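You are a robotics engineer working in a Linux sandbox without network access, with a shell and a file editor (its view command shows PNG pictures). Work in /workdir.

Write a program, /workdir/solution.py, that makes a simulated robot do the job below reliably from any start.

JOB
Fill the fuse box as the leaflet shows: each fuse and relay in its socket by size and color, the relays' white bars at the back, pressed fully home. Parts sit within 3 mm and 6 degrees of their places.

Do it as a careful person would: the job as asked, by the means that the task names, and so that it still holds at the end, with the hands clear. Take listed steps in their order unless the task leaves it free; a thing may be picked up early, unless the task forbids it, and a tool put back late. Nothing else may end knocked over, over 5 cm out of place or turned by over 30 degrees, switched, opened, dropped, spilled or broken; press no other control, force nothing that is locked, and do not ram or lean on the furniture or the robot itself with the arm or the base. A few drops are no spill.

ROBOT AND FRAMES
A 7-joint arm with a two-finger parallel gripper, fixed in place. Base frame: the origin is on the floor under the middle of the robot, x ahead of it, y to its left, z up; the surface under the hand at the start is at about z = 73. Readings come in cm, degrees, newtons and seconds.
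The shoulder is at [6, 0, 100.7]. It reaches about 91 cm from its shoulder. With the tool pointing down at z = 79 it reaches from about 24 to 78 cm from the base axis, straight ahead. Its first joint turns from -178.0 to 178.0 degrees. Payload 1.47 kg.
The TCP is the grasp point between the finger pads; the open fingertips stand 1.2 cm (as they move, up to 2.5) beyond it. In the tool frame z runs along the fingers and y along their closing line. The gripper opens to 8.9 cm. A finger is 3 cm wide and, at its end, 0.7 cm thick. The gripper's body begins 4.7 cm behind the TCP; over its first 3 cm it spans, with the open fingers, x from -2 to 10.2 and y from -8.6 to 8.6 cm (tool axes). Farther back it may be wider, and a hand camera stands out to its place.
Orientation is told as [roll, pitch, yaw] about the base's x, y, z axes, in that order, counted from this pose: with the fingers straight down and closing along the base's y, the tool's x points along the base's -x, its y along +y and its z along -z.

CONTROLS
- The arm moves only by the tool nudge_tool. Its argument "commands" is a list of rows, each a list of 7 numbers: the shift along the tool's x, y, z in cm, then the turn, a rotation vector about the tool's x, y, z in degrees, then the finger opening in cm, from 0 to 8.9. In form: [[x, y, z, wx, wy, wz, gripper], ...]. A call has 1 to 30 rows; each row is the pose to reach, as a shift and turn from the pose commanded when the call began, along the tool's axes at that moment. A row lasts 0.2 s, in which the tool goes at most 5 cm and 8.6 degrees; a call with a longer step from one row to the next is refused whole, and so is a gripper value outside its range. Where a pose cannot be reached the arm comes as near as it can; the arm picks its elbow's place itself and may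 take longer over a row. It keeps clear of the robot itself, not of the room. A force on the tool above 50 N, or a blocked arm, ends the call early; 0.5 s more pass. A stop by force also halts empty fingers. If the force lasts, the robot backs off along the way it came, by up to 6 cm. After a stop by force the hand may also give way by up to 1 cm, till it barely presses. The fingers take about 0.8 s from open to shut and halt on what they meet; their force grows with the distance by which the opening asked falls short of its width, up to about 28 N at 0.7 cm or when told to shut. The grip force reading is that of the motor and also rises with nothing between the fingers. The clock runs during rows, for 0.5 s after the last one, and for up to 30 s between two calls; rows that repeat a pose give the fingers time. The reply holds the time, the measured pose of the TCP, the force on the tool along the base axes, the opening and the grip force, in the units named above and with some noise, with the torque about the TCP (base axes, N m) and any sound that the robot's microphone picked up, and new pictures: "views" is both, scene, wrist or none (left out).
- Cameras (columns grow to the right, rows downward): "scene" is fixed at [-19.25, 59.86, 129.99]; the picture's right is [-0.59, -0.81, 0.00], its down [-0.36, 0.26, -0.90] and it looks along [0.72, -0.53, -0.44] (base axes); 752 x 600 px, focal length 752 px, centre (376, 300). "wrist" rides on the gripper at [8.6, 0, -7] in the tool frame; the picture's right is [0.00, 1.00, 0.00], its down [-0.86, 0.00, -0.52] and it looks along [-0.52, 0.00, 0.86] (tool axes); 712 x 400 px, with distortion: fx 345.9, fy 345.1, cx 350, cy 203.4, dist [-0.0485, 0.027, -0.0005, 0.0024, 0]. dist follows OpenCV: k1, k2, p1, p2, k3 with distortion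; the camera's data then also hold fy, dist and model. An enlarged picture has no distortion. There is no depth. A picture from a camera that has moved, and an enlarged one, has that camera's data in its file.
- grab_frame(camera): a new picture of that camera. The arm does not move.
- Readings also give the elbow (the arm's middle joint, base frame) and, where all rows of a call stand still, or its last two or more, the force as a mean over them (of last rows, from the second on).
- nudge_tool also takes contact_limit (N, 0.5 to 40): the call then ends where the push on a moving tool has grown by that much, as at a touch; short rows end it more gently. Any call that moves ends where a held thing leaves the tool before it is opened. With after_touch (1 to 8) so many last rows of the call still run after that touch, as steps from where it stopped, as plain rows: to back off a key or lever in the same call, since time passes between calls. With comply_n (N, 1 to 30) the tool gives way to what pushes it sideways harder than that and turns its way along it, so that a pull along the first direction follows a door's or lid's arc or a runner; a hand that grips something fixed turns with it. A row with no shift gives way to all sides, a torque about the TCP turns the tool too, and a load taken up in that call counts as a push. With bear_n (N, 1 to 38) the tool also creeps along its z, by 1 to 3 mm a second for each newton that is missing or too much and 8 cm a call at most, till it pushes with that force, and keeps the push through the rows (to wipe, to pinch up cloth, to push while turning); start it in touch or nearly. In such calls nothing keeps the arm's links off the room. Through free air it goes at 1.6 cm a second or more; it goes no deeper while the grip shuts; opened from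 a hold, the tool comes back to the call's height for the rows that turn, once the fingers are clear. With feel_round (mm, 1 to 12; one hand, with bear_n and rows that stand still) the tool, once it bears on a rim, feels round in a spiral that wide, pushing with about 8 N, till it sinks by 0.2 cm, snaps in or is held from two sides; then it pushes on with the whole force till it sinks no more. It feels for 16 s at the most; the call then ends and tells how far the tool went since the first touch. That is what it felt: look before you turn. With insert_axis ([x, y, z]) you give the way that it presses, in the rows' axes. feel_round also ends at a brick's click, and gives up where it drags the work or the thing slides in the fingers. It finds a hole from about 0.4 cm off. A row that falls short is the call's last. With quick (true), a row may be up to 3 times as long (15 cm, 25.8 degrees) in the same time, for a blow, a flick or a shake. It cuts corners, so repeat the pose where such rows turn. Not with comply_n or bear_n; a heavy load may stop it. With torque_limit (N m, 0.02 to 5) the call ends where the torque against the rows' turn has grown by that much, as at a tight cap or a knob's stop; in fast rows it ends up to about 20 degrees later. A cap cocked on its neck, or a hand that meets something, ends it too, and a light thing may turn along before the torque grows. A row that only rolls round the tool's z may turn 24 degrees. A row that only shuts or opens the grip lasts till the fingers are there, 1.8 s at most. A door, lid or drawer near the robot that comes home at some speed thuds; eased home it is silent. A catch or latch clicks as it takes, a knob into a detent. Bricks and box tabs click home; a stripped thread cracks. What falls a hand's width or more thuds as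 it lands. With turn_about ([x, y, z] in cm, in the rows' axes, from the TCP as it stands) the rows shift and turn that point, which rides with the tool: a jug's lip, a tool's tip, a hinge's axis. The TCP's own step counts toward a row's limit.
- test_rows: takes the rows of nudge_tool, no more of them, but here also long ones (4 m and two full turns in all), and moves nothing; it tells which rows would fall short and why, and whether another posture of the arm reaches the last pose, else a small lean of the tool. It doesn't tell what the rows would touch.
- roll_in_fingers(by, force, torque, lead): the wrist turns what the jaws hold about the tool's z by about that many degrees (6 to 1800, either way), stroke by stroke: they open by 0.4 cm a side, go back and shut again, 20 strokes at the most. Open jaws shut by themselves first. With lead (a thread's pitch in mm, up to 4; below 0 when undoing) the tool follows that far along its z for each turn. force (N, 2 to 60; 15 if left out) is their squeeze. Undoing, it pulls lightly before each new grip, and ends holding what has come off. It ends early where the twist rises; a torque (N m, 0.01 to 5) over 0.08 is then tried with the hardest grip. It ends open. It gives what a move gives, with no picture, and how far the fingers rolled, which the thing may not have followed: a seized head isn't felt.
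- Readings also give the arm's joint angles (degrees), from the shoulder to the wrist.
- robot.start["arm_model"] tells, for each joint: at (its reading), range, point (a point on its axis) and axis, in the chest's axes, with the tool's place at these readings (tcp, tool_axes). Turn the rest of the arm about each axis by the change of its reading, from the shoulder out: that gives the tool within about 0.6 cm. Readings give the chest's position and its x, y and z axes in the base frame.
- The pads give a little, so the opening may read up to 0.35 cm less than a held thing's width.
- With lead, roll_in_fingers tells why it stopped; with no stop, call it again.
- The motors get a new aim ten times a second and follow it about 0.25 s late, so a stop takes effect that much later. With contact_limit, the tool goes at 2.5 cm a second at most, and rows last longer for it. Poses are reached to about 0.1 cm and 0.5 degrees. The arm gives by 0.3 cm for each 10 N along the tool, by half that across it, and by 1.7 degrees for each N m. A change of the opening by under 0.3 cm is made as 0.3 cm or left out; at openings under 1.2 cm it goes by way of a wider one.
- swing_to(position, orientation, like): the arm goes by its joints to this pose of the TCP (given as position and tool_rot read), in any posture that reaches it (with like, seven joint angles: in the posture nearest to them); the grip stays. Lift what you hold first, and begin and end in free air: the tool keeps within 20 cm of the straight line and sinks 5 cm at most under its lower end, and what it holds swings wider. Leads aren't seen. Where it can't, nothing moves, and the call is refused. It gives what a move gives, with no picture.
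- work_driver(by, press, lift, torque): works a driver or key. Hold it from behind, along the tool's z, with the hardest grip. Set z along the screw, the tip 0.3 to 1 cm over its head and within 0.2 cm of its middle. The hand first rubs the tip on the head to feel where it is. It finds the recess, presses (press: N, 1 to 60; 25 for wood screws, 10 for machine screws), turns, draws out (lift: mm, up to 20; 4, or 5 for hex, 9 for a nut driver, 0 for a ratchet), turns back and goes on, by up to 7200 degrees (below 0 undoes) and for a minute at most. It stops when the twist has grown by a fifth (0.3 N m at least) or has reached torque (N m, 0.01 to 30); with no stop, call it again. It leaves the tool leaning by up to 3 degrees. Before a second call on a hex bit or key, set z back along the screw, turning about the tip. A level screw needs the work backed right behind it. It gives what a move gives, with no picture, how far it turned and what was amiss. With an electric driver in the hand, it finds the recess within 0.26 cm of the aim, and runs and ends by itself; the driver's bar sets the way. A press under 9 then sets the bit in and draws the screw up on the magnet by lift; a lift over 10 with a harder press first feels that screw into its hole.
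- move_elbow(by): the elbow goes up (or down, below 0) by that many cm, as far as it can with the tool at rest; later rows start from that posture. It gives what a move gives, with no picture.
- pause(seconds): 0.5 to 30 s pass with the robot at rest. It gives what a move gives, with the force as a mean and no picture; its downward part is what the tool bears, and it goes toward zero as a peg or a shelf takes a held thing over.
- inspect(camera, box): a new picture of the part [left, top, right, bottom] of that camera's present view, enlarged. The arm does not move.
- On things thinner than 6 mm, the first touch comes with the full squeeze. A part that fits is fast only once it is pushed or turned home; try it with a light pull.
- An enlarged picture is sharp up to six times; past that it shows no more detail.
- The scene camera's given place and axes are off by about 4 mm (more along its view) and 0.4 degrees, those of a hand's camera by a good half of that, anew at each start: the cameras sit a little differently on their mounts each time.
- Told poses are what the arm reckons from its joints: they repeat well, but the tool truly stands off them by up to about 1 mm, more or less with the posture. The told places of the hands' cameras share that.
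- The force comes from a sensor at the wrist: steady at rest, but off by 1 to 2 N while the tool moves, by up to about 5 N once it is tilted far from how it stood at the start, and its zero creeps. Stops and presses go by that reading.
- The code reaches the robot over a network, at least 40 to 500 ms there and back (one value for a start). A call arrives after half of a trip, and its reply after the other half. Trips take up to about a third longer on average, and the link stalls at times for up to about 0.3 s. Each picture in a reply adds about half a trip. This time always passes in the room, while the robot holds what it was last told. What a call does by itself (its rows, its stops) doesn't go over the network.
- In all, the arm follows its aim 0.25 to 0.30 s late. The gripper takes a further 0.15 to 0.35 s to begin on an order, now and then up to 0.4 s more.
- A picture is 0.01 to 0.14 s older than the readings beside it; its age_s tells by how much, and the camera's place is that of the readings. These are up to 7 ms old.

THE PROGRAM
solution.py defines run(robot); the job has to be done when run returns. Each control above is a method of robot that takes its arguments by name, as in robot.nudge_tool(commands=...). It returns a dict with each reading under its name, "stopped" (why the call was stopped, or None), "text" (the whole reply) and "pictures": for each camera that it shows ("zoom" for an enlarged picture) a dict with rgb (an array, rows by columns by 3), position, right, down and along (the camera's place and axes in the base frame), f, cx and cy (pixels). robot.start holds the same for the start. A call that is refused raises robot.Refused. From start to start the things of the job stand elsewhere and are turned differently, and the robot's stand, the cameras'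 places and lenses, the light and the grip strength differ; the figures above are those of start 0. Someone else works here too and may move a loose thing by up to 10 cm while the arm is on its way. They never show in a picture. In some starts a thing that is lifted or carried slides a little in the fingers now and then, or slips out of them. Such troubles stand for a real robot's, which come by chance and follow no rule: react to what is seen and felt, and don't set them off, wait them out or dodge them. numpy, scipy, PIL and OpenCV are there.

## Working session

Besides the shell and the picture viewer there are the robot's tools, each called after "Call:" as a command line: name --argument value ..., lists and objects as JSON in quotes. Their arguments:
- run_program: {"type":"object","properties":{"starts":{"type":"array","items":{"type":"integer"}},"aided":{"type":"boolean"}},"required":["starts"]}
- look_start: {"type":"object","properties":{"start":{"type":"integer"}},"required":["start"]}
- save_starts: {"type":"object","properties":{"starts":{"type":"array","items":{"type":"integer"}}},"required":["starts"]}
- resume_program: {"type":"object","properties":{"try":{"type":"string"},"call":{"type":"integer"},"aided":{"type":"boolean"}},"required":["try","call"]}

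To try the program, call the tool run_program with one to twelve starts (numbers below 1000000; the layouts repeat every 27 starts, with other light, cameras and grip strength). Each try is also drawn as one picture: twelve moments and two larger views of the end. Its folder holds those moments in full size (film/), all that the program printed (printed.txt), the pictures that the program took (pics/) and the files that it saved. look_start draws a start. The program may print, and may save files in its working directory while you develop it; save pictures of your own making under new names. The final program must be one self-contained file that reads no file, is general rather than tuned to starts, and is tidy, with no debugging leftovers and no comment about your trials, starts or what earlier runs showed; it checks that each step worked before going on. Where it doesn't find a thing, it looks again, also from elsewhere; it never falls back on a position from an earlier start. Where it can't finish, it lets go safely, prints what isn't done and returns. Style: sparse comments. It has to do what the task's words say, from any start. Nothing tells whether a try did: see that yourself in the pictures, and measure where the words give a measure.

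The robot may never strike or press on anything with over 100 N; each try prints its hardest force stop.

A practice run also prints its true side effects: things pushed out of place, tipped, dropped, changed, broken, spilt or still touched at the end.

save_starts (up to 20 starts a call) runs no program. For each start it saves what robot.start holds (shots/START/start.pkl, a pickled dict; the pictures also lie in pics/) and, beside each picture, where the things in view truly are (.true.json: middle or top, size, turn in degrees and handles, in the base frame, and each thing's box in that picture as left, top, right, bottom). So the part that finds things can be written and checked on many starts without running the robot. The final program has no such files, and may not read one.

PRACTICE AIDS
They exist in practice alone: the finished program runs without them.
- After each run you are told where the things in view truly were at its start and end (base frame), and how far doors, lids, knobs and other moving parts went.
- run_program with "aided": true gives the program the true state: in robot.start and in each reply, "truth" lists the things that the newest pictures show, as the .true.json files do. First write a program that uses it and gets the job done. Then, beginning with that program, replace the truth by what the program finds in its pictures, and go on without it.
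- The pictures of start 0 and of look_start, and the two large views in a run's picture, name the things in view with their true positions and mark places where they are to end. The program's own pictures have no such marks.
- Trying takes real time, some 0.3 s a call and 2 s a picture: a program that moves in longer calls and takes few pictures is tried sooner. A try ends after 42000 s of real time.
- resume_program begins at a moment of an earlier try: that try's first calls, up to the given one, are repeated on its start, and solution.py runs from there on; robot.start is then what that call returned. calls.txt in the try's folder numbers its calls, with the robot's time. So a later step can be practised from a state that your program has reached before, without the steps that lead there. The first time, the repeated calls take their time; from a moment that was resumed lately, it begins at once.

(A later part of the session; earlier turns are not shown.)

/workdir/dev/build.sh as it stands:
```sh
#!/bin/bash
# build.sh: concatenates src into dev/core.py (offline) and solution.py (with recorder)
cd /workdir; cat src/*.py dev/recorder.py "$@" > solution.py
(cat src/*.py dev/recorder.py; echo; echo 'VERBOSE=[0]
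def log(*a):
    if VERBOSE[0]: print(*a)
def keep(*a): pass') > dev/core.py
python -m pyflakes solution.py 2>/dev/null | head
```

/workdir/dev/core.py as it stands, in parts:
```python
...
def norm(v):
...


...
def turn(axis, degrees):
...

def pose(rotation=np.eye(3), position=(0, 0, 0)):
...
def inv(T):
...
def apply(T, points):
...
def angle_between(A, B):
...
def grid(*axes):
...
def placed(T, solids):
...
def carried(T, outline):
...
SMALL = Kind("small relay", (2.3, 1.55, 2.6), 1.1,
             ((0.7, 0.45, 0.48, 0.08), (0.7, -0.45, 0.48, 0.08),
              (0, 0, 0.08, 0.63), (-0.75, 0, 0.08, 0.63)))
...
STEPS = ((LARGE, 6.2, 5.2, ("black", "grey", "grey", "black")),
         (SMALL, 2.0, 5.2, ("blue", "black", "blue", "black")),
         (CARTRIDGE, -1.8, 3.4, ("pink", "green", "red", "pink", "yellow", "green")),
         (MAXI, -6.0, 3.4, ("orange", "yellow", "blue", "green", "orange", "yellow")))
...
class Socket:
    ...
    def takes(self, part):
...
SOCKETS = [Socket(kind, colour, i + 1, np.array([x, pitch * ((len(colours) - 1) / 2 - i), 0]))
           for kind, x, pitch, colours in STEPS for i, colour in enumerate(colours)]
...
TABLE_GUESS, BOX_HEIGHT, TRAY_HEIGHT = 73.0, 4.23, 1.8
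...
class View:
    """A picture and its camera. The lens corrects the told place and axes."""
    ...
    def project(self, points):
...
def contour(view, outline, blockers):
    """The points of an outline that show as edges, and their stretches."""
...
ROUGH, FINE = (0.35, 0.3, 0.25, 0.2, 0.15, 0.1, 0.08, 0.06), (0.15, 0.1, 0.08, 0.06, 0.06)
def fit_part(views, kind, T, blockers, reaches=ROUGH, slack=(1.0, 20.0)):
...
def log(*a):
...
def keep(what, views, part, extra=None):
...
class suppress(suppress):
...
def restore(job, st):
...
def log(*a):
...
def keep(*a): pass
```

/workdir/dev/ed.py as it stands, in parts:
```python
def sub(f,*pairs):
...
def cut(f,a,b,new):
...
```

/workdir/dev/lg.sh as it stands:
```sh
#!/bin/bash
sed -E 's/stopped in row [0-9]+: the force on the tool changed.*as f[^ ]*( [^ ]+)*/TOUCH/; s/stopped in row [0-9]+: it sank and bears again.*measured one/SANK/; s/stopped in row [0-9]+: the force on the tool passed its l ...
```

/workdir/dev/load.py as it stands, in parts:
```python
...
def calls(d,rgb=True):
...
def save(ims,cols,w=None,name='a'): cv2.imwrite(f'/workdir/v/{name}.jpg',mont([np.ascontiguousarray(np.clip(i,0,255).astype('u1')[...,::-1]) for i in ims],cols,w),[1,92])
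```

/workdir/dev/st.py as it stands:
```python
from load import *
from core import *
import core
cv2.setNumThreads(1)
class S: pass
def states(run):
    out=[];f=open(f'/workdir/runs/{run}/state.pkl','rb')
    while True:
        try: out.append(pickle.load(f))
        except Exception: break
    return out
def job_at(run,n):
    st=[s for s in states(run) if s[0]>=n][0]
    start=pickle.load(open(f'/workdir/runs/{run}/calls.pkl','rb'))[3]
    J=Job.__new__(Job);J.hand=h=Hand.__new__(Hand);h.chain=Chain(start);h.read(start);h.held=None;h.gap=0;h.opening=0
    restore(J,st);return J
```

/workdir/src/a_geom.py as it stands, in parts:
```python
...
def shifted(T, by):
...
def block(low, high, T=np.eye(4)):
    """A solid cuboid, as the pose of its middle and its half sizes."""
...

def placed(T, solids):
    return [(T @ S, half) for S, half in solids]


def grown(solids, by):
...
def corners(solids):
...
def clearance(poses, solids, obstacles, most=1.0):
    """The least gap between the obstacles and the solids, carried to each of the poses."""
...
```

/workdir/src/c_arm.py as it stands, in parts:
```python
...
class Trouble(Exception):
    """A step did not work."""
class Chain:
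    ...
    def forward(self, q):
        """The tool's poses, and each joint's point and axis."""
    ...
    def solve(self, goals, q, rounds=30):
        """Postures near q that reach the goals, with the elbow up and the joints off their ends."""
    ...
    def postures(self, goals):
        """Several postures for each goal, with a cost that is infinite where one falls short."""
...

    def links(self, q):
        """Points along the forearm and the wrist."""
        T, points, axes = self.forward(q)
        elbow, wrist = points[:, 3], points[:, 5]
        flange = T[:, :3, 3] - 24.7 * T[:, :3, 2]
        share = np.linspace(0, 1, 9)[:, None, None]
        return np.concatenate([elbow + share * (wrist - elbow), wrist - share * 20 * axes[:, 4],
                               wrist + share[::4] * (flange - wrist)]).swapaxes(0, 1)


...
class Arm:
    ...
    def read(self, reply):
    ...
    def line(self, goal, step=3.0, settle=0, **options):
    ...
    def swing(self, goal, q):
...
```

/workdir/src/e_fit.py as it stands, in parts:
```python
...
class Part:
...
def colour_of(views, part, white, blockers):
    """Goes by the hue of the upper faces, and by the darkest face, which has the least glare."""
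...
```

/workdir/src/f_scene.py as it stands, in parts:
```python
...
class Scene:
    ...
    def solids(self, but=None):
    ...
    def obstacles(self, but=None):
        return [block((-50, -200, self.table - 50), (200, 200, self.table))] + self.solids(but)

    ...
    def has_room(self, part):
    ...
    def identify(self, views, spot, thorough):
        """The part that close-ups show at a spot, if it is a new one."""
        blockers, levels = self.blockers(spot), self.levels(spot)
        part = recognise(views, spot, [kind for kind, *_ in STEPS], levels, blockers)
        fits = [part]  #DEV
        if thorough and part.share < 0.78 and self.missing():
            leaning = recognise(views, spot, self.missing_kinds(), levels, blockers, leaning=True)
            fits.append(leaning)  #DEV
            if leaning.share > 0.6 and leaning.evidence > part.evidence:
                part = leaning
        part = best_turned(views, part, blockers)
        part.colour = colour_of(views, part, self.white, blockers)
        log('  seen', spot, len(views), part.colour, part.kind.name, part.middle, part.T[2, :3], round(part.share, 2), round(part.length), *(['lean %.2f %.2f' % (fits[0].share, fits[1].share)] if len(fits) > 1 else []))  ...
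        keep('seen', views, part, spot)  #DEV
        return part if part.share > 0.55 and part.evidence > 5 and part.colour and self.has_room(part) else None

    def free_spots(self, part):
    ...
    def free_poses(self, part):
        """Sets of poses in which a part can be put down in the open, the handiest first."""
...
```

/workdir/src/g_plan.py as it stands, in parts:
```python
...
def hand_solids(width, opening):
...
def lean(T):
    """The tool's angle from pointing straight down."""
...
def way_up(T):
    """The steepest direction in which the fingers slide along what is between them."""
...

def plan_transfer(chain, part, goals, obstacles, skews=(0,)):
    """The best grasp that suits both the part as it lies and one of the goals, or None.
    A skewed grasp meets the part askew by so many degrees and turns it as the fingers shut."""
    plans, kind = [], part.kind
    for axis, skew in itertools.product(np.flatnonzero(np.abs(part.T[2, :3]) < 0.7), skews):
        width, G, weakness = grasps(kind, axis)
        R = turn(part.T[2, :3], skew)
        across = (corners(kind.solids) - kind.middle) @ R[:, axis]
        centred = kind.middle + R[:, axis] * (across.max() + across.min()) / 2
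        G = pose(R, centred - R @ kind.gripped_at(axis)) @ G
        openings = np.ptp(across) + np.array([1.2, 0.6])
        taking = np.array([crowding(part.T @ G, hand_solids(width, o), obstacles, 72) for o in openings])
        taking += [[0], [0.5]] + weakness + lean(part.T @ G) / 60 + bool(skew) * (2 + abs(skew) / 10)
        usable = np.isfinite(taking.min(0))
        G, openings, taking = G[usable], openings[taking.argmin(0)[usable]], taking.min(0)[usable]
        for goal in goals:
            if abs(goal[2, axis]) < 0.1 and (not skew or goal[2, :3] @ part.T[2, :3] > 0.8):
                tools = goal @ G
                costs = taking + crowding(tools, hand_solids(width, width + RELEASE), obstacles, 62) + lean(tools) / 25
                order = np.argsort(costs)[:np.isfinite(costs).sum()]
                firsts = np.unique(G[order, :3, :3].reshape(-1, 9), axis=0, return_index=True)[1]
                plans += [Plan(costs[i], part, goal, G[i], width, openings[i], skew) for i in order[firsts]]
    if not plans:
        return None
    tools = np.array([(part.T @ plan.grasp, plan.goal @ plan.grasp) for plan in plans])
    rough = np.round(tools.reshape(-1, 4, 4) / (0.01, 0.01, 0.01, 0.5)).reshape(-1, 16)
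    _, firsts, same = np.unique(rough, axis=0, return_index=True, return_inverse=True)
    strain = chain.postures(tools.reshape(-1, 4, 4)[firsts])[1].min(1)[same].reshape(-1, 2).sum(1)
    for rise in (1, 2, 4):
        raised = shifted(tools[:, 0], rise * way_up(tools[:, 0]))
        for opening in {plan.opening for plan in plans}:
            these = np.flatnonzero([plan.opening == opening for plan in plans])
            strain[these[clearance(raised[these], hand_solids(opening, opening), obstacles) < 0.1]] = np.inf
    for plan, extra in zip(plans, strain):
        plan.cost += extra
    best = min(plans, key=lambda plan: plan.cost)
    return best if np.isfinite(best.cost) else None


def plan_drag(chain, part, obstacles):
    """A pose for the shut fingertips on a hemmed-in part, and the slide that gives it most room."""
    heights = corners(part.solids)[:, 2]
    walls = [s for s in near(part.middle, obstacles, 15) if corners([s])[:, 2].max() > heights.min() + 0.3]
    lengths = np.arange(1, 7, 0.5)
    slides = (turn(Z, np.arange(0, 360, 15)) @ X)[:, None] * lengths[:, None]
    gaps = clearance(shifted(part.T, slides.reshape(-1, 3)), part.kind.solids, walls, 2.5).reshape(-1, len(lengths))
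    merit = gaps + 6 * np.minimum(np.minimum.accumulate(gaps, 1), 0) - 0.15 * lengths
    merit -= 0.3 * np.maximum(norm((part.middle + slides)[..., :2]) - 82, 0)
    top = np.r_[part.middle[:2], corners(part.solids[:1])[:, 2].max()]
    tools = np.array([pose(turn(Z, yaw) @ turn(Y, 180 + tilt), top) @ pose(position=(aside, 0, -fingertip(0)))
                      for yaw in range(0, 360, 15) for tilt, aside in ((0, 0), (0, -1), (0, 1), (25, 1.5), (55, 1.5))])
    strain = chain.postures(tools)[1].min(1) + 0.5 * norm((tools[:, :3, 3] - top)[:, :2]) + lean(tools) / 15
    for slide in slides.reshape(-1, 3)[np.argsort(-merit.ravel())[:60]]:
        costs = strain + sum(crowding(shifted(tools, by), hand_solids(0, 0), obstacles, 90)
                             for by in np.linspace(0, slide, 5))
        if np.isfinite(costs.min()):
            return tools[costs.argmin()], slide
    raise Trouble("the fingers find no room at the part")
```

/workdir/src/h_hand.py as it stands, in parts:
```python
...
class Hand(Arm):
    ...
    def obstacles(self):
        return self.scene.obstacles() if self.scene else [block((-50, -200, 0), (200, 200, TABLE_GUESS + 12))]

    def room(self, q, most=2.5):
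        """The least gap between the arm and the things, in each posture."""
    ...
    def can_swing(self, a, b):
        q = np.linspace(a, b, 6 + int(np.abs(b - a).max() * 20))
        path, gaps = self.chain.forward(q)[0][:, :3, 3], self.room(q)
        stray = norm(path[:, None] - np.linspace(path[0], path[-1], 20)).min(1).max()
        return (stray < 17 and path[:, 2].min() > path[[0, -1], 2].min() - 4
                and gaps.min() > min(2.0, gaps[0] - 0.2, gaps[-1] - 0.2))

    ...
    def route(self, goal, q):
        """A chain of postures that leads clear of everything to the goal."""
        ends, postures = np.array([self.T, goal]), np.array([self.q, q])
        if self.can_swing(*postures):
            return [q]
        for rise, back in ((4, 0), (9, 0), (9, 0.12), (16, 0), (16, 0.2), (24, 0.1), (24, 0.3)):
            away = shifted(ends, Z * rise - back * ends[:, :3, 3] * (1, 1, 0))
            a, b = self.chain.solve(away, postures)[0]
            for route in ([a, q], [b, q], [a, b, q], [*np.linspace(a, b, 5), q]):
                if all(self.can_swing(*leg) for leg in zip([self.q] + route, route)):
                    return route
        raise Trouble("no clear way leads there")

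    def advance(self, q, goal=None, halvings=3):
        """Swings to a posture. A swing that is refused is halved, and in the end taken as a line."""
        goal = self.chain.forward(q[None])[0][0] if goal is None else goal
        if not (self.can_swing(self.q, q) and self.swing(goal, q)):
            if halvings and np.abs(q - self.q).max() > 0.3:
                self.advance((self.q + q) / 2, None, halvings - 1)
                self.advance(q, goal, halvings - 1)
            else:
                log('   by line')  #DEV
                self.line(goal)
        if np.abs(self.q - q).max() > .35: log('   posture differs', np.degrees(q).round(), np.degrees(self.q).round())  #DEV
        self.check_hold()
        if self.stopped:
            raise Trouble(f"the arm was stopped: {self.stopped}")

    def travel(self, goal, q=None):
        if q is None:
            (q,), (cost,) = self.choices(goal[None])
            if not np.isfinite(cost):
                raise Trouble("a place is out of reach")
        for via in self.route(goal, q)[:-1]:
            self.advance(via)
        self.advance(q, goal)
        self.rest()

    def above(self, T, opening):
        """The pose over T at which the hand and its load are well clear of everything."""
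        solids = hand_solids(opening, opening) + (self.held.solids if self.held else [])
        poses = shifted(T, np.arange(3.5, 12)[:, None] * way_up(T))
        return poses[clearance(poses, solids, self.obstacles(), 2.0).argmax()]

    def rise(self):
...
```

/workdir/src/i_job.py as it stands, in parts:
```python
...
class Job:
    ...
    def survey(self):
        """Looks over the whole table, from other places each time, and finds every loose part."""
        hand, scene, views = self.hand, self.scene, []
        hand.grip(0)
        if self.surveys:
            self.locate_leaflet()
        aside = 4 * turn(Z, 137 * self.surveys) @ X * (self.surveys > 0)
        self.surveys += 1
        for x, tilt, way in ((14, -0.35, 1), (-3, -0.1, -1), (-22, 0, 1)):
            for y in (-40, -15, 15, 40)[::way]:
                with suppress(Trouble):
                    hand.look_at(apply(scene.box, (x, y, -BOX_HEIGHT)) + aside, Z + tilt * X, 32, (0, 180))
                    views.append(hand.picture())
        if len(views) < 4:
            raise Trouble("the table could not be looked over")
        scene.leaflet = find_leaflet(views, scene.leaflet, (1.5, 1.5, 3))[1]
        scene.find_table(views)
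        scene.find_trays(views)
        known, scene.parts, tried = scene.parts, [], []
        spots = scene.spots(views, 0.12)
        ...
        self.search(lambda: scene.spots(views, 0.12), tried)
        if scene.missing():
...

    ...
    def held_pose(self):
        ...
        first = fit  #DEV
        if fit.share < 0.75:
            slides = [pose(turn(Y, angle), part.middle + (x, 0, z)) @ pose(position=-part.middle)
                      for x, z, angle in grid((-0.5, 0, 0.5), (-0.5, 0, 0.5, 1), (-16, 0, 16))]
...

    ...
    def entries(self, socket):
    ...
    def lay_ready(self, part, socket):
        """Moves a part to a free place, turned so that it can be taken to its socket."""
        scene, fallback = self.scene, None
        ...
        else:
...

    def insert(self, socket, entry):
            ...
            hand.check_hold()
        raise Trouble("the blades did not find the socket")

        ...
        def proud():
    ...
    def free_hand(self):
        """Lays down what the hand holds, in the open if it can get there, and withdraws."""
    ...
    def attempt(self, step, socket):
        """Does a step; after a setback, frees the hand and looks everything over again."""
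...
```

View /workdir/v/a.jpg

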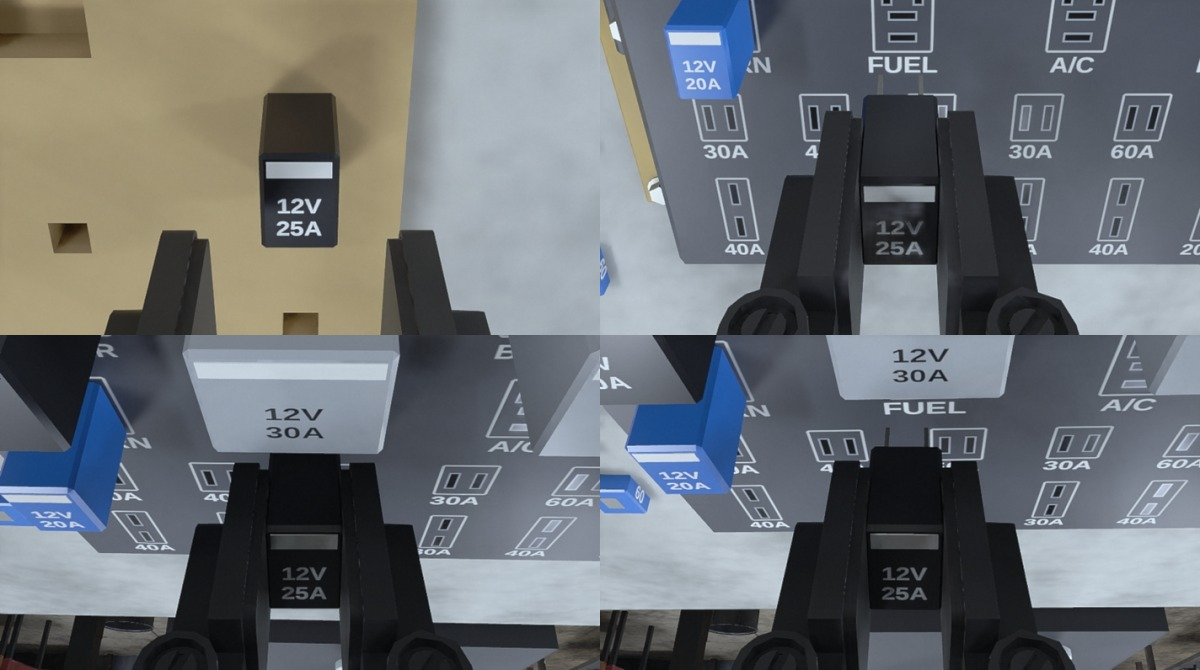

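```bash
cd /workdir/dev && cat >> st.py <<'EOF'
KS={k.name:k for k,*_ in STEPS}
def keeps(run):
    out=[];f=open(f'/workdir/runs/{run}/keep.pkl','rb')
    while True:
        try: out.append(pickle.load(f))
        except Exception: break
    return out
def view_of(C,rec):
    n,T,fingers=rec;told=dict(next(iter(C[n][3]['pictures'].values())));told['rgb']=np.ascontiguousarray(cv2.imread(told['file'])[...,::-1])
    v=View(told,fingers=fingers);v.T=T;v.eye=T[:3,3];return v
def tool_at(C,n):
    while 'position' not in C[n][3]: n-=1
    r=C[n][3];return pose(Rotation.from_euler("xyz", r["tool_rot"], degrees=True).as_matrix()@np.diag([-1,1,-1]),r['position'])
def draw(v,kind,T,col=(255,0,0),im=None):
    im=v.rgb.copy() if im is None else im
    P,S_=contour(v,carried(T,kind.outline),placed(T,kind.cores)+v.fingers)
    for p in v.project(P): cv2.circle(im,tuple(np.round(p).astype(int).tolist()),1,col,-1)
    return im
EOF
cat > t21.py <<'EOF'
from st import *
run='015_start12';C=calls('/workdir/runs/'+run,False)
k=[k for k in keeps(run) if k[0]=='held' and k[1][0][0]==607][0]
v=view_of(C,k[1][0]);kind=KS[k[2]];H=tool_at(C,607);P=inv(H)@k[7];mid=apply(P,kind.middle);print(mid)
out=[]
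for x,z,a in grid((-.5,0,.5),(-.5,0,.5,1),(-16,0,16)):
    s=pose(turn(Y,a),mid+(x,0,z))@pose(position=-mid);f=fit_part([v],kind,H@s@P,[],ROUGH,(.3,6));Q=inv(H)@f.T
    out.append((f.evidence,f.share,apply(Q,kind.middle)-mid,Rotation.from_matrix(Q[:3,:3]@P[:3,:3].T).as_rotvec(degrees=True),apply(Q,Z*.75),f.T))
out.sort(key=lambda o:-o[0])
for o in out[:10]: print(round(o[0],1),round(o[1],2),*o[2:5])
ims=[draw(v,kind,out[0][5])]
for a in (-12,0,12):
    c=apply(P,Z*.75);s=pose(turn(Y,a),[-.04,0,2.74])@pose(position=-c);f=fit_part([v],kind,H@s@P,[],FINE,(.1,2));print(a,f.share,f.length);ims.append(draw(v,kind,H@s@P))
save([np.clip(i[60:360,200:500]*1.6,0,255) for i in ims],2,600)
EOF
python t21.py
```

```text
[0.02 0.   1.86]
5.4 0.8 [ 0.46 -0.09 -0.29] [-1.58 25.56 -1.24] [ 0.72 -0.08  2.07]
4.8 0.84 [-0.   -0.06  0.27] [-1.26  8.52 -0.47] [ 0.09 -0.04  2.68]
4.7 0.79 [-0.32 -0.03  0.74] [-0.53 13.3  -0.72] [-0.18 -0.03  3.14]
4.7 0.82 [ 0.04 -0.06  0.22] [-1.35  8.4  -0.49] [ 0.14 -0.05  2.63]
4.7 0.83 [-0.06 -0.06  0.33] [-1.07  8.54 -0.33] [ 0.04 -0.05  2.74]
4.5 0.76 [ 0.11 -0.06  0.1 ] [-1.31 19.21 -0.92] [ 0.31 -0.05  2.48]
4.4 0.76 [ 0.18 -0.07  0.03] [-1.36 19.66 -0.92] [ 0.38 -0.06  2.41]
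4.2 0.72 [-0.53 -0.02  1.01] [-0.2  18.45 -0.79] [-0.34 -0.02  3.4 ]
4.2 0.68 [ 0.96 -0.08 -0.32] [-3.1  17.75 -2.02] [ 1.14 -0.05  2.07]
4.1 0.81 [ 0.32 -0.08  0.02] [ -1.39 -10.12  -0.23] [ 0.24 -0.06  2.42]
-12 0.7592041733157385 8.504988689852581
0 0.9464796813686885 9.042730623459077
12 0.7817702367737943 10.074987009405566
```

View /workdir/v/a.jpg

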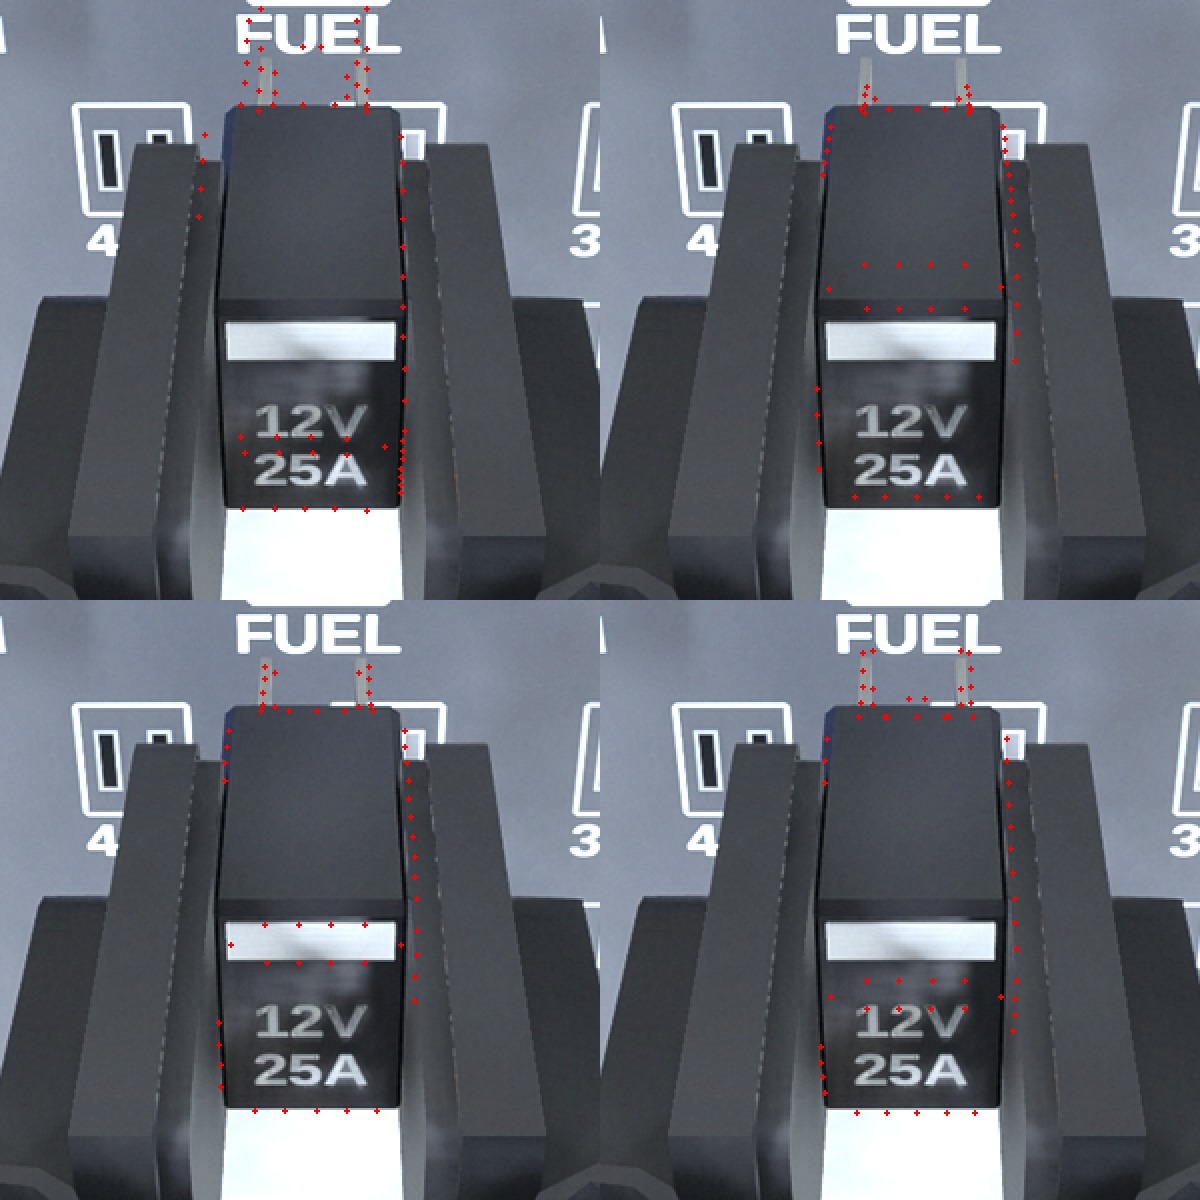

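```bash
cd /workdir/dev && cat > t22.py <<'EOF'
from st import *
def search(views,kind,H,P):
    mid=apply(P,kind.middle)
    def merit(fit):
        return fit.share-0.1*norm(fit.middle-apply(H,mid))-0.003*angle_between(fit.T,H@P)
    steps=np.arange(-.6,.61,.2)
    slides=[pose(turn(Y,a),mid+(x,0,z))@pose(position=-mid) for x,z,a in grid(steps,steps+.2,range(-18,19,6))]
    fits=sorted((fit_part(views,kind,H@s@P,[],(.12,),(.1,2)) for s in slides),key=merit)[-12:]
    f=max((fit_part(views,kind,f.T,[],FINE,(.1,2)) for f in fits),key=merit)
    return f,merit(f)
sh=[]
for run in sys.argv[1:]:
    C=calls('/workdir/runs/'+run,False)
    for k in keeps(run):
        if k[0]!='held': continue
        n=k[1][0][0];v=view_of(C,k[1][0]);kind=KS[k[2]];H=tool_at(C,n);P=inv(H)@k[7]
        f=fit_part([v],kind,k[7],[],FINE,(.1,2));sh.append(f.share)
        tr=[np.array(x['centre']) for x in C[n][3].get('truth') or [] if kind.name in x['name'] and norm(np.array(x['centre'])-f.middle)<1.6]
        c=Z*(kind.size[2]-kind.pin)/2
        err=lambda f:(H[:3,:3].T@(apply(f.T,c)-tr[0])) if tr else np.zeros(3)
        if f.share<.8 or norm(err(f))>.22:
            t=time.time();g,m=search([v],kind,H,P);Q=inv(H)@g.T
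            print(run[-7:],n,kind.name[:5],'first %.2f'%f.share,err(f),'| %.2f %.2f'%(g.share,m),err(g),'slide',(apply(Q,kind.middle)-apply(P,kind.middle))[[0,2]],Rotation.from_matrix(Q[:3,:3]@P[:3,:3].T).as_rotvec(degrees=True)[1].round(),flush=True)
print(len(sh),np.percentile(sh,[2,5,10,25,50]),time.time()-t)
EOF
(timeout 550 python t22.py 014_start26 014_start6 014_start1 015_start8 015_start9 > /tmp/o1 2>&1 &  timeout 550 python t22.py 015_start12 015_start13 015_start14 > /tmp/o2 2>&1; wait); cat /tmp/o1 /tmp/o2 | sed 's/  */ /g' | head -90
```

```text
_start6 529 small first 0.54 [-0.12 0.03 -0.08] | 0.94 0.91 [0.01 0.03 0.15] slide [0.1 0.24] 0.0
_start6 619 small first 0.61 [ 0.01 -0.04 -0.31] | 0.93 0.89 [ 0.04 -0.06 0.02] slide [0.02 0.33] 0.0
_start6 884 cartr first 0.78 [-0.03 0.06 0.15] | 0.80 0.79 [-0.02 0.07 0.14] slide [ 0.06 -0. ] -2.0
_start6 911 cartr first 0.63 [-0.08 0.07 0.07] | 0.58 0.53 [-0.21 0.06 0.14] slide [-0.2 -0.01] -4.0
_start1 237 large first 0.80 [-0.04 -0.04 0.03] | 0.93 0.89 [-0.05 -0.01 -0.16] slide [-0.02 -0.2 ] -5.0
_start1 478 small first 0.79 [-0.04 0.02 0.08] | 0.85 0.85 [-0.02 0.03 0.05] slide [-0.01 -0.02] -1.0
_start1 507 small first 0.85 [-0.25 -0.01 0.12] | 0.91 0.89 [-0.12 -0. 0.05] slide [0.05 0.14] -0.0
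_start8 276 large first 0.80 [ 0.04 0.02 -0.08] | 0.80 0.80 [ 0.04 0.03 -0.08] slide [ 0. -0.] -0.0
_start8 1034 cartr first 0.51 [-0.03 0.01 -0.19] | 0.85 0.83 [ 0.1 0.02 -0.08] slide [0.15 0.18] 1.0
_start8 1228 cartr first 0.66 [ 0.14 0.04 -0.06] | 0.75 0.69 [ 0.43 0.02 -0.35] slide [ 0.35 -0.34] -2.0
_start8 1236 cartr first 0.79 [ 0.09 -0.06 0.09] | 0.88 0.83 [ 0.01 -0.05 0.05] slide [-0.13 -0.16] -10.0
_start9 919 small first 0.87 [-0.1 -0.02 0.21] | 0.89 0.88 [ 0. -0.04 0.05] slide [ 0.02 -0.08] -2.0
_start9 1541 maxi first 0.80 [ 0.03 -0.04 -0.01] | 0.93 0.92 [ 0.03 -0.02 -0.01] slide [0.03 0.01] -0.0
238 [0.75 0.81 0.84 0.87 0.9 ] 0.8152120113372803
start12 607 small first 0.50 [ 0.06 0.02 -0.29] | 0.95 0.92 [ 0.1 -0.02 -0.02] slide [0.02 0.29] 0.0
start12 609 small first 0.62 [ 0.62 -0.05 -0.62] | 0.74 0.71 [ 0.97 -0.05 -0.68] slide [0.24 0.01] 1.0
start12 618 small first 0.75 [ 0.62 -0.06 -0.62] | 0.78 0.75 [ 0.46 -0.07 -0.45] slide [-0.07 0.08] -5.0
start12 620 small first 0.64 [ 0.72 -0.08 -0.67] | 0.74 0.69 [ 1.03 -0.08 -0.78] slide [ 0.29 -0.09] 5.0
start12 629 small first 0.73 [ 0.74 -0.07 -0.67] | 0.73 0.73 [ 0.76 -0.07 -0.68] slide [ 0.01 -0.05] -0.0
start12 631 small first 0.61 [ 0.65 -0.11 -0.66] | 0.71 0.69 [ 0.94 -0.13 -0.67] slide [0.23 0. ] 1.0
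start12 643 small first 0.71 [ 0.7 -0.07 -0.64] | 0.71 0.71 [ 0.66 -0.07 -0.61] slide [-0. 0.02] -0.0
start12 1447 cartr first 0.77 [ 0.09 -0.07 -0.18] | 0.88 0.86 [ 0.05 -0.06 -0.04] slide [0.06 0.22] 1.0
start12 1683 maxi first 0.66 [-0.03 -0. -0.36] | 0.94 0.91 [ 0.05 -0.02 -0.09] slide [0.08 0.28] 0.0
start13 319 large first 0.79 [ 0.04 0.06 -0.14] | 0.81 0.80 [ 0.05 0.07 -0.15] slide [-0.02 0.01] 1.0
start13 953 small first 0.76 [ 0.1 0.05 -0.16] | 0.86 0.84 [ 0.15 0.04 -0.23] slide [0.12 0.02] -2.0
start13 1202 cartr first 0.39 [-0.07 0.13 -0. ] | 0.53 0.47 [ 0.32 0.05 -0.43] slide [ 0.38 -0.37] 2.0
start13 1325 cartr first 0.92 [ 0.06 0.05 -0.22] | 0.93 0.92 [ 0.06 0.06 -0.22] slide [ 0.04 -0.03] -3.0
start14 462 small first 0.75 [-0.02 -0.07 -0.01] | 0.87 0.85 [-0.04 -0.1 0.01] slide [ 0. -0.] 1.0
start14 698 small first 0.24 [-0.15 -0.1 -0.02] | 0.31 0.29 [ 0.02 -0.08 0.01] slide [0.15 0.05] 1.0
start14 1312 cartr first 0.78 [ 0.05 -0.13 -0.01] | 0.80 0.79 [ 0.05 -0.14 -0.02] slide [-0.02 0.02] -2.0
start14 1860 maxi first 0.77 [0. 0. 0.] | 0.76 0.76 [0. 0. 0.] slide [-0.01 0.03] 0.0
191 [0.62 0.75 0.82 0.88 0.9 ] 0.9222662448883057
```

```bash
cd /workdir/dev && cat > t21.py <<'EOF'
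from st import *
ims=[]
for run,n in (('015_start8',1228),('015_start13',1202),('015_start14',698),('014_start6',911)):
    C=calls('/workdir/runs/'+run,False)
    k=[k for k in keeps(run) if k[0]=='held' and k[1][0][0]==n][0]
    v=view_of(C,k[1][0]);kind=KS[k[2]]
    im=draw(v,kind,k[7]);im=draw(v,kind,k[3],(0,255,0),im);ims.append(im[50:350,206:506])
    print(run,n,[ (c[1],c[3].get('finger_gap')) for c in C[n-2:n]])
save(ims,2,600)
EOF
python t21.py; cd ..; dev/lg.sh 015_start13 | grep -B3 -A9 "SLID 0.39" | grep -v settle;  dev/lg.sh 015_start14 | grep -B3 -A9 "held.* 0.24 [0-9.]* $" | grep -v settle
```

```text
015_start8 1228 [('inspect', None), ('nudge_tool', 1.68)]
015_start13 1202 [('swing_to', 1.87), ('pause', 1.87)]
015_start14 698 [('swing_to', 4.0), ('pause', 4.0)]
014_start6 911 [('swing_to', 3.27), ('pause', 3.27)]
 hover [ 0.03 -0.03 -0.01] 0.3 0.86 10.2
 gap 1.87 [ 0.1 -2.2 1.1]
 held [-0.27 0.11 -0.13] [ 0.23 10.87 -0.75] 0.9 10.9 SLID 0.39
 seen [46.56 -0.47 73.75] 3 yellow cartridge fuse [46.56 -0.51 73.7 ] [ 0. 1. -0.] 0.92 34
 pick 1215 yellow cartridge fuse [46.56 -0.51 73.7 ] cost 10.2 width 1.7 open 2.9 skew 0 lean 30 -> 60
 hover [ 0.03 0.01 -0.01] 0.5 0.96 8.9
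 gap 1.67 [ 0.8 -0.9 1.4]
 REFUSED 1224 swing_to
 box error [-0.01 0. -0. ] 5 0.003
CHAOS drop 1233 [65.92 -9.24 86.49]
TROUBLE 1237 the part slipped out of the fingers 
 hover [0. 0.01 0.02] 0.6 0.88 14.8
 gap 4.0 [ 1.4 -0.1 0.9]
 held [0.01 0.04 0. ] [ 0.24 -0.8 1.51] 0.24 14.9 
 seen [ 43.5 -13.38 73.79] 3 blue small relay [ 43.21 -13.31 73.77] [ 0.01 -1. -0.01] 0.88 44
 pick 711 blue small relay [ 43.21 -13.31 73.77] cost 8.5 width 2.3 open 3.5 skew 0 lean 66 -> 25
 hover [0.08 0.02 0.06] 0.9 0.91 14.7
 gap 2.28 [ 1.4 0.4 -0.4]
 REFUSED 728 swing_to
 REFUSED 729 swing_to
 REFUSED 732 swing_to
 box error [ 0.02 -0.06 0.05] 11 0.007
```

View /workdir/v/a.jpg

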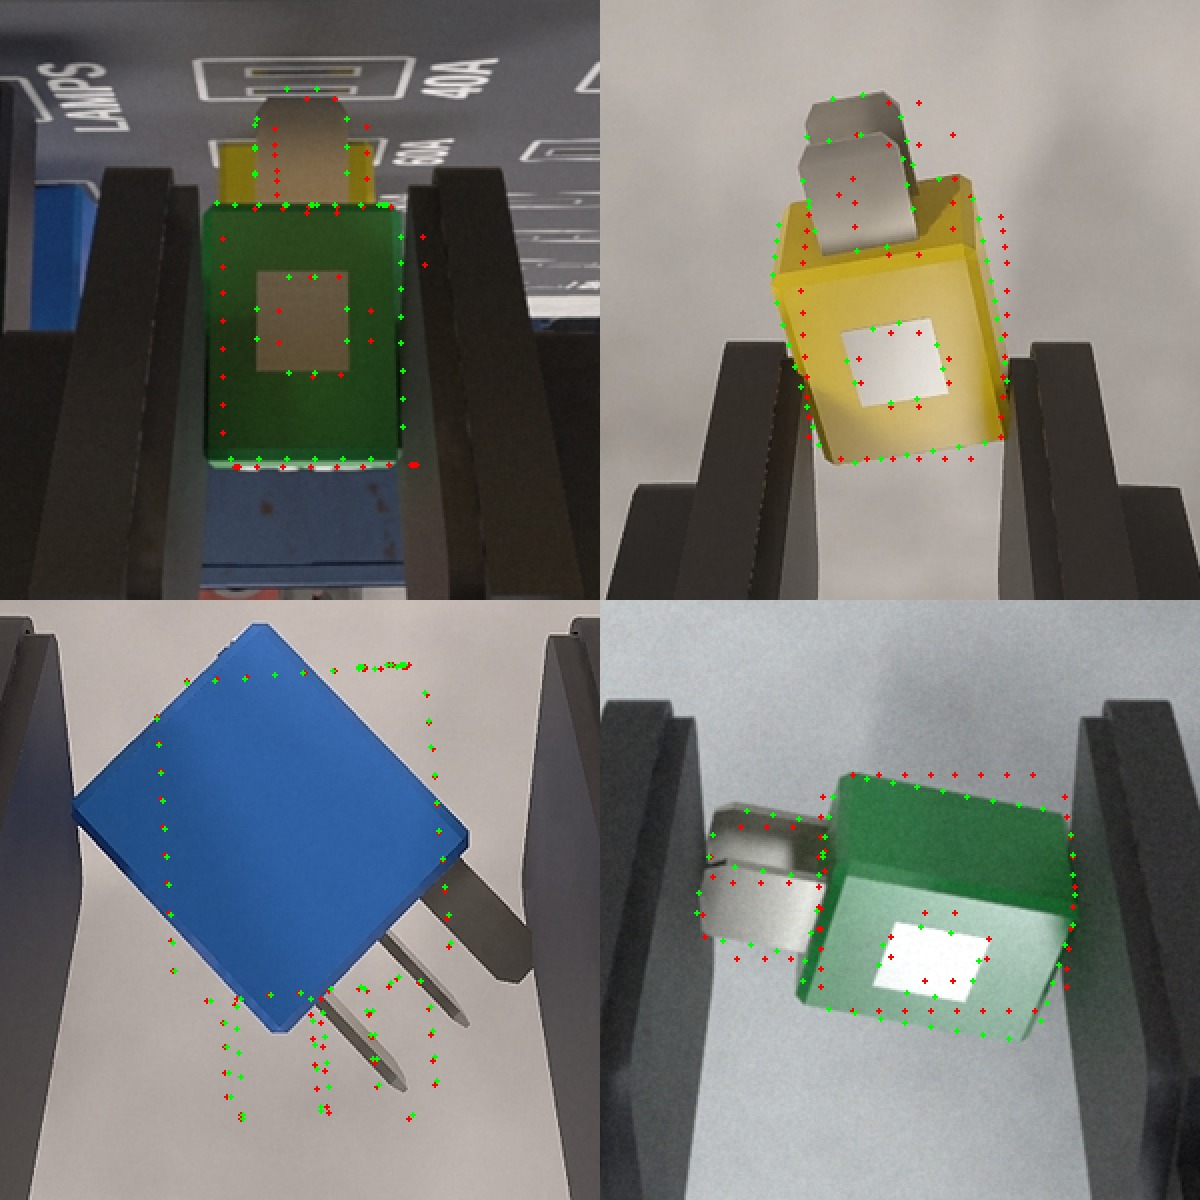

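```bash
cd /workdir && cp -r src dev/src_v2 && cd dev && cat > e5.py <<'EOF'
from ed import *
# ---- hand
sub('h_hand.py','''        return self.scene.obstacles() if self.scene else [block((-50, -200, 0), (200, 200, TABLE_GUESS + 12))]
''','''        """What to keep clear of, with an allowance for things that lie about unseen."""
        return [slab(self.scene.table + 1.2)] + self.scene.solids() if self.scene else [slab(TABLE_GUESS + 12)]
''',
'''min(2.0, gaps[0] - 0.2, gaps[-1] - 0.2))''','''min(2.0, gaps[0] - 0.2, max(gaps[-1] - 0.2, 0.6)))''',
'''            for route in ([a, q], [b, q], [a, b, q], [*np.linspace(a, b, 5), q]):
                if all(self.can_swing(*leg) for leg in zip([self.q] + route, route)):
                    return route
''','''            T = self.chain.forward(np.linspace(a, b, 5))[0]
            T[:, :3, 3] = np.linspace(T[0, :3, 3], T[-1, :3, 3], 5)
            for vias in ([a], [b], [a, b], list(self.chain.solve(T, np.linspace(a, b, 5))[0])):
                legs = zip([self.q] + vias, vias + [q])
                if self.room(np.array(vias)).min() > 2.2 and all(self.can_swing(*leg) for leg in legs):
                    return vias
''',
'''        """A chain of postures that leads clear of everything to the goal."""''','''        """The postures by way of which the arm gets to the goal clear of everything."""''',
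'''        if self.can_swing(*postures):
            return [q]
''','''        if self.can_swing(*postures):
            return []
''',
'''        for via in self.route(goal, q)[:-1]:''','''        for via in self.route(goal, q):''',
'''        if not (self.can_swing(self.q, q) and self.swing(goal, q)):
''','''        clear = self.can_swing(self.q, q)
        if not (clear and self.swing(goal, q)):
''',
'''            else:
                log('   by line')  #DEV
                self.line(goal)
''','''            elif clear:
                log('   by line')  #DEV
                self.line(goal, contact_limit=8)
            else:
                raise Trouble("the way is not clear")
''',
'''        return poses[clearance(poses, solids, self.obstacles(), 2.0).argmax()]
''','''        gaps = clearance(poses, solids, self.obstacles(), 2.0)
        return poses[np.where(np.isfinite(self.chain.strain(poses)), gaps, -9).argmax()]
''')
sub('a_geom.py','''def placed(T, solids):''','''def slab(top):
    return block((-50, -200, 0), (200, 200, top))


def placed(T, solids):''')
sub('f_scene.py','''[block((-50, -200, self.table - 50), (200, 200, self.table))] + self.solids(but)''','''[slab(self.table)] + self.solids(but)''',
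'''        part.colour = colour_of(views, part, self.white, blockers)
''','''        part.colour = colour_of(views, part, self.white, blockers)
        sunk = self.table - corners(part.solids)[:, 2].min()
        if abs(sunk) < 0.2:
            part.T = shifted(part.T, sunk * Z)
''')
sub('c_arm.py','''    def links(self, q):''','''    def strain(self, goals):
        """The cost of the best posture for each goal; goals that are nearly alike are solved once."""
        rough = np.round(goals / (0.01, 0.01, 0.01, 0.5)).reshape(-1, 16)
        _, firsts, same = np.unique(rough, axis=0, return_index=True, return_inverse=True)
        return self.postures(goals.reshape(-1, 4, 4)[firsts])[1].min(1)[same].reshape(goals.shape[:-2])

    def links(self, q):''')
# ---- plan
sub('g_plan.py','''def plan_transfer(chain, part, goals, obstacles, skews=(0,)):
    """The best grasp that suits both the part as it lies and one of the goals, or None.
    A skewed grasp meets the part askew by so many degrees and turns it as the fingers shut."""
    plans, kind = [], part.kind
''','''def plan_transfer(chain, part, goals, obstacles, failed, skews=(0,), margin=0):
    """The best grasp that suits both the part as it lies and one of the goals, or None.
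    It shuns the tool's failed poses, and keeps a margin from the things round the part.
    A skewed grasp meets the part askew by so many degrees and turns it as the fingers shut."""
    plans, kind, around = [], part.kind, obstacles[:1] + grown(obstacles[1:], margin)
''','''hand_solids(width, o), obstacles, 72)''','''hand_solids(width, o), around, 72)''')
cut('g_plan.py','''    rough = np.round(tools''','''    for rise in (1, 2, 4)''','''    strain = chain.strain(np.array([tools, shifted(tools, way_up(tools) * [[4], [6]])])).max(0).sum(1)
    for T in failed:
        strain += ((angle_between(tools, T) < 20) & (norm(tools[..., :3, 3] - T[:3, 3]) < 2)) @ (4, 0.5)
''')
sub('g_plan.py','''hand_solids(opening, opening), obstacles) < 0.1]''','''hand_solids(opening, opening), around) < 0.1]''',
'''    strain = chain.postures(tools)[1].min(1) + 0.5 * norm((tools[:, :3, 3] - top)[:, :2]) + lean(tools) / 15
''','''    strain = chain.strain(np.array([tools, shifted(tools, 4 * way_up(tools))])).max(0)
    strain += 0.5 * norm((tools[:, :3, 3] - top)[:, :2]) + lean(tools) / 15
''')
# ---- job
cut('i_job.py','''        if fit.share < 0.75:
            slides''','''        log('   held\'''','''        if fit.share < 0.8:
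            fit = best_slid(views, part, hand.T, fit)
''')
sub('e_fit.py','''def recognise(views''','''def best_slid(views, held, tool, fit):
    """A held part's pose after a slide between the pads, if that suits the views better than the fit."""
    def merit(other):
        return other.share - 0.1 * norm(other.middle - apply(tool, held.middle)) - angle_between(other.T, T) / 300

    T, steps = tool @ held.T, np.linspace(-0.6, 0.6, 7)
    slides = [tool @ pose(turn(Y, angle), held.middle + (x, 0, z)) @ shifted(held.T, -held.middle)
              for x, z, angle in grid(steps, steps + 0.2, range(-18, 19, 6))]
    likely = sorted((fit_part(views, held.kind, slide, [], (0.12,), (0.1, 2)) for slide in slides), key=merit)
    fits = [fit_part(views, held.kind, other.T, [], FINE, (0.1, 2)) for other in likely[-12:]]
    best = max(fits + [fit_part(views, held.kind, T, [], ROUGH, (0.3, 6))], key=merit)
    return best if merit(best) > fit.share + 0.08 else fit


def recognise(views''')
sub('i_job.py','''        self.home, self.surveys = self.hand.T, 0
''','''        self.home, self.surveys = self.hand.T, 0
        self.failed = []  # the tool's poses that did not work for the socket at hand
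''',
'''    def plan(self, part, goals, but=None, skews=(0,)):
        return plan_transfer(self.hand.chain, part, goals, self.scene.obstacles(but or part), skews)
''','''    def plan(self, part, goals, but=None, **options):
        return plan_transfer(self.hand.chain, part, goals, self.scene.obstacles(but or part), self.failed, **options)
''',
'''        hover = hand.above(goal, plan.opening)
''','''        hover = hand.above(goal, plan.opening)
        self.failed.append(goal)
''',
'''        hand.held = replace(part, T=inv(hand.T) @ shifted''','''        self.failed.pop()
        hand.held = replace(part, T=inv(hand.T) @ shifted''',
'''        raise Trouble("the blades did not find the socket")''','''        self.failed.append(tool_at(0))
        raise Trouble("the blades did not find the socket")''',
'''(24, 38, 38, 38)''','''(24, 31, 38, 38, 38)''','''proud() < 0.12''','''proud() < 0.06''',
'''        scene.parts = [part for part in known if any(norm((spot - part.middle)[:2]) < 1.3 for spot in spots)]
''','''        scene.parts = [part for part in known
                       if scene.has_room(part) and any(norm((spot - part.middle)[:2]) < 1.3 for spot in spots)]
''',
'''            self.free_hand()
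            with suppress(*self.setbacks):
                self.survey()
''','''            self.free_hand()
            with suppress(*self.setbacks):
                self.survey([part for part in self.scene.parts if not socket.takes(part)])
''',
'''    def survey(self):
        """Looks over the whole table, from other places each time, and finds every loose part."""''','''    def survey(self, known=()):
        """Looks over the whole table, from other places each time, and finds every loose part.
        The known parts are taken on trust where something still shows at their places."""''',
'''        known, scene.parts, tried = scene.parts, [], []
''','''        scene.parts, tried = [], []
''')
cut('i_job.py','''    def lay_ready(self''','''        if not plan or plan.cost > 9''','''    def clearings(self, part):
        """The ways to put a part down in the open, the handiest first."""
        for goals in self.scene.free_poses(part):
            while plan := self.plan(part, goals):
                yield plan
                goals = [goal for goal in goals if goal is not plan.goal]

    def lay_ready(self, part, socket):
        """Moves a part to a free place, turned so that it can be taken to its socket."""
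        scene, fallback = self.scene, None
        for plan in self.clearings(part):
            fallback = fallback or plan
            onward = self.plan(replace(part, T=plan.goal), self.entries(socket), part, margin=0.8)
            if onward and onward.cost < DEAREST - 0.5:
                break
        else:
            plan = fallback
''')
sub('i_job.py','plan.cost < 11','plan.cost < DEAREST','''before it is pressed
''','''before it is pressed
DEAREST = 11  # the cost of a grasp beyond which the part is first laid ready
''')
cut('i_job.py','''        tries = dict.fromkeys''','''            filled = len''','''        for tries in (7, 3, 2):
            for socket in SOCKETS:
                self.failed = []
                for _ in range(tries):
                    if socket not in self.scene.filled:
                        self.attempt(self.fill, socket)
''')
sub('i_job.py','''            filled = len(self.scene.filled)
''','','''len(self.scene.filled) == filled''','''len(self.scene.filled) == len(SOCKETS)''')
EOF
python e5.py && ./build.sh && cat > t23.py <<'EOF'
# replays every recorded travel through the present route planner
from st import *
from collections import Counter
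for run in sys.argv[1:]:
    C=calls('/workdir/runs/'+run,False);ST=states(run);cnt=Counter();t0=time.time()
    J=job_at(run,0);h=J.hand;first=None
    for n,name,k,r,t in C[:2200]:
        if name=='swing_to':
            if first is None: first=last
            goalk=k
        elif name=='pause' and first is not None:
            st=[s for s in ST if s[0]<=n]
            if st:
                restore(J,st[-1]);h.read(first);q=np.radians(goalk['like']);goal=h.chain.forward(q[None])[0][0]
                held=first['finger_force']>5 and h.gap>.5
                h.held=Part(SMALL,pose(turn(X,180),(0,0,2.2))) if held else None
                if held: J.scene.parts=[p for p in J.scene.parts if norm((p.middle-h.position)[:2])>3.5]
                try: cnt[len(h.route(goal,q))]+=1
                except Trouble: print(run,n,'no way',held,h.position,goal[:3,3],h.room(np.array([h.q,q])),np.degrees(h.q).round(),np.degrees(q).round())
            first=None
        elif name!='nudge_tool': first=None
        if 'position' in r: last=r
    print(run,cnt,round(time.time()-t0),flush=True)
EOF
(timeout 550 python t23.py 014_start26 014_start6 014_start1 015_start8 015_start9 > /tmp/o1 2>&1 &  timeout 550 python t23.py 015_start12 015_start13 015_start14 015_start10 > /tmp/o2 2>&1; wait); cat /tmp/o1 /tmp/o2 | sed 's/  */ /g' | head -50
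```

```text
014_start26 Counter({0: 100, 1: 29, 5: 16, 2: 12}) 27
014_start6 Counter({0: 87, 1: 21, 5: 12, 2: 7}) 22
014_start1 Counter({0: 66, 1: 24, 5: 11, 2: 6}) 20
015_start8 363 no way False [70.03 18.88 82.66] [77.33 13.52 86.97] [ 2.5 -0.26] [ 25. 38. -0. 98. -75. 40. 73.] [11. 59. -0. 45. -1. 71. 11.]
015_start8 372 no way False [74.87 -6.17 86.4 ] [77.22 2.36 85.1 ] [ 2.5 -1.03] [-7. 39. -1. 83. 14. 44. 82.] [ 11. 59. 0. 51. -34. 73. 21.]
015_start8 385 no way False [ 75.13 -11.13 85.79] [77.47 -0.14 85.1 ] [ 2.5 -0.98] [-15. 44. 0. 76. 27. 52. 20.] [ 9. 58. 0. 53. -34. 71. 19.]
015_start8 1191 no way False [ 32.03 -21.86 94.88] [28.59 14.32 95.24] [2.5 2.5] [-51. -22. -1. 143. 22. 65. -61.] [ 54. -24. 0. 144. 155. -49. -111.]
015_start8 Counter({0: 200, 1: 40, 5: 15, 2: 14}) 55
015_start9 Counter({0: 250, 1: 41, 5: 22, 2: 14}) 46
015_start12 467 no way False [76.34 -2.11 85.1 ] [70.59 -0.24 83.9 ] [2.5 2.5] [-12. 56. 1. 57. 33. 70. -21.] [ -16. 50. -0. 75. -127. -41. 29.]
015_start12 817 no way False [ 34.73 -14.37 95.48] [28.63 19.36 95.27] [2.5 2.5] [-33. -30. -1. 148. 13. 61. -39.] [ 62. -15. 0. 138. 153. -50. -102.]
015_start12 Counter({0: 318, 1: 48, 5: 20, 2: 11}) 58
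015_start13 Counter({0: 232, 1: 40, 5: 13, 2: 11}) 31
015_start14 736 no way True [ 41.52 -11.35 79.39] [ 71.49 -14.69 86.72] [2.5 2.5] [ 95. 74. -69. 148. -156. 1. -104.] [-21. 58. -0. 48. 23. 85. 65.]
015_start14 Counter({0: 287, 1: 40, 2: 12, 5: 10}) 40
015_start10 909 no way False [33.62 34.24 95.31] [ 58.42 -21.68 81.32] [2.5 0.5] [ 55. -12. 3. 137. -27. 46. 76.] [ -4. 43. -0. 93. -56. 76. 119.]
015_start10 Counter({0: 387, 1: 42, 5: 21, 2: 13}) 47
```

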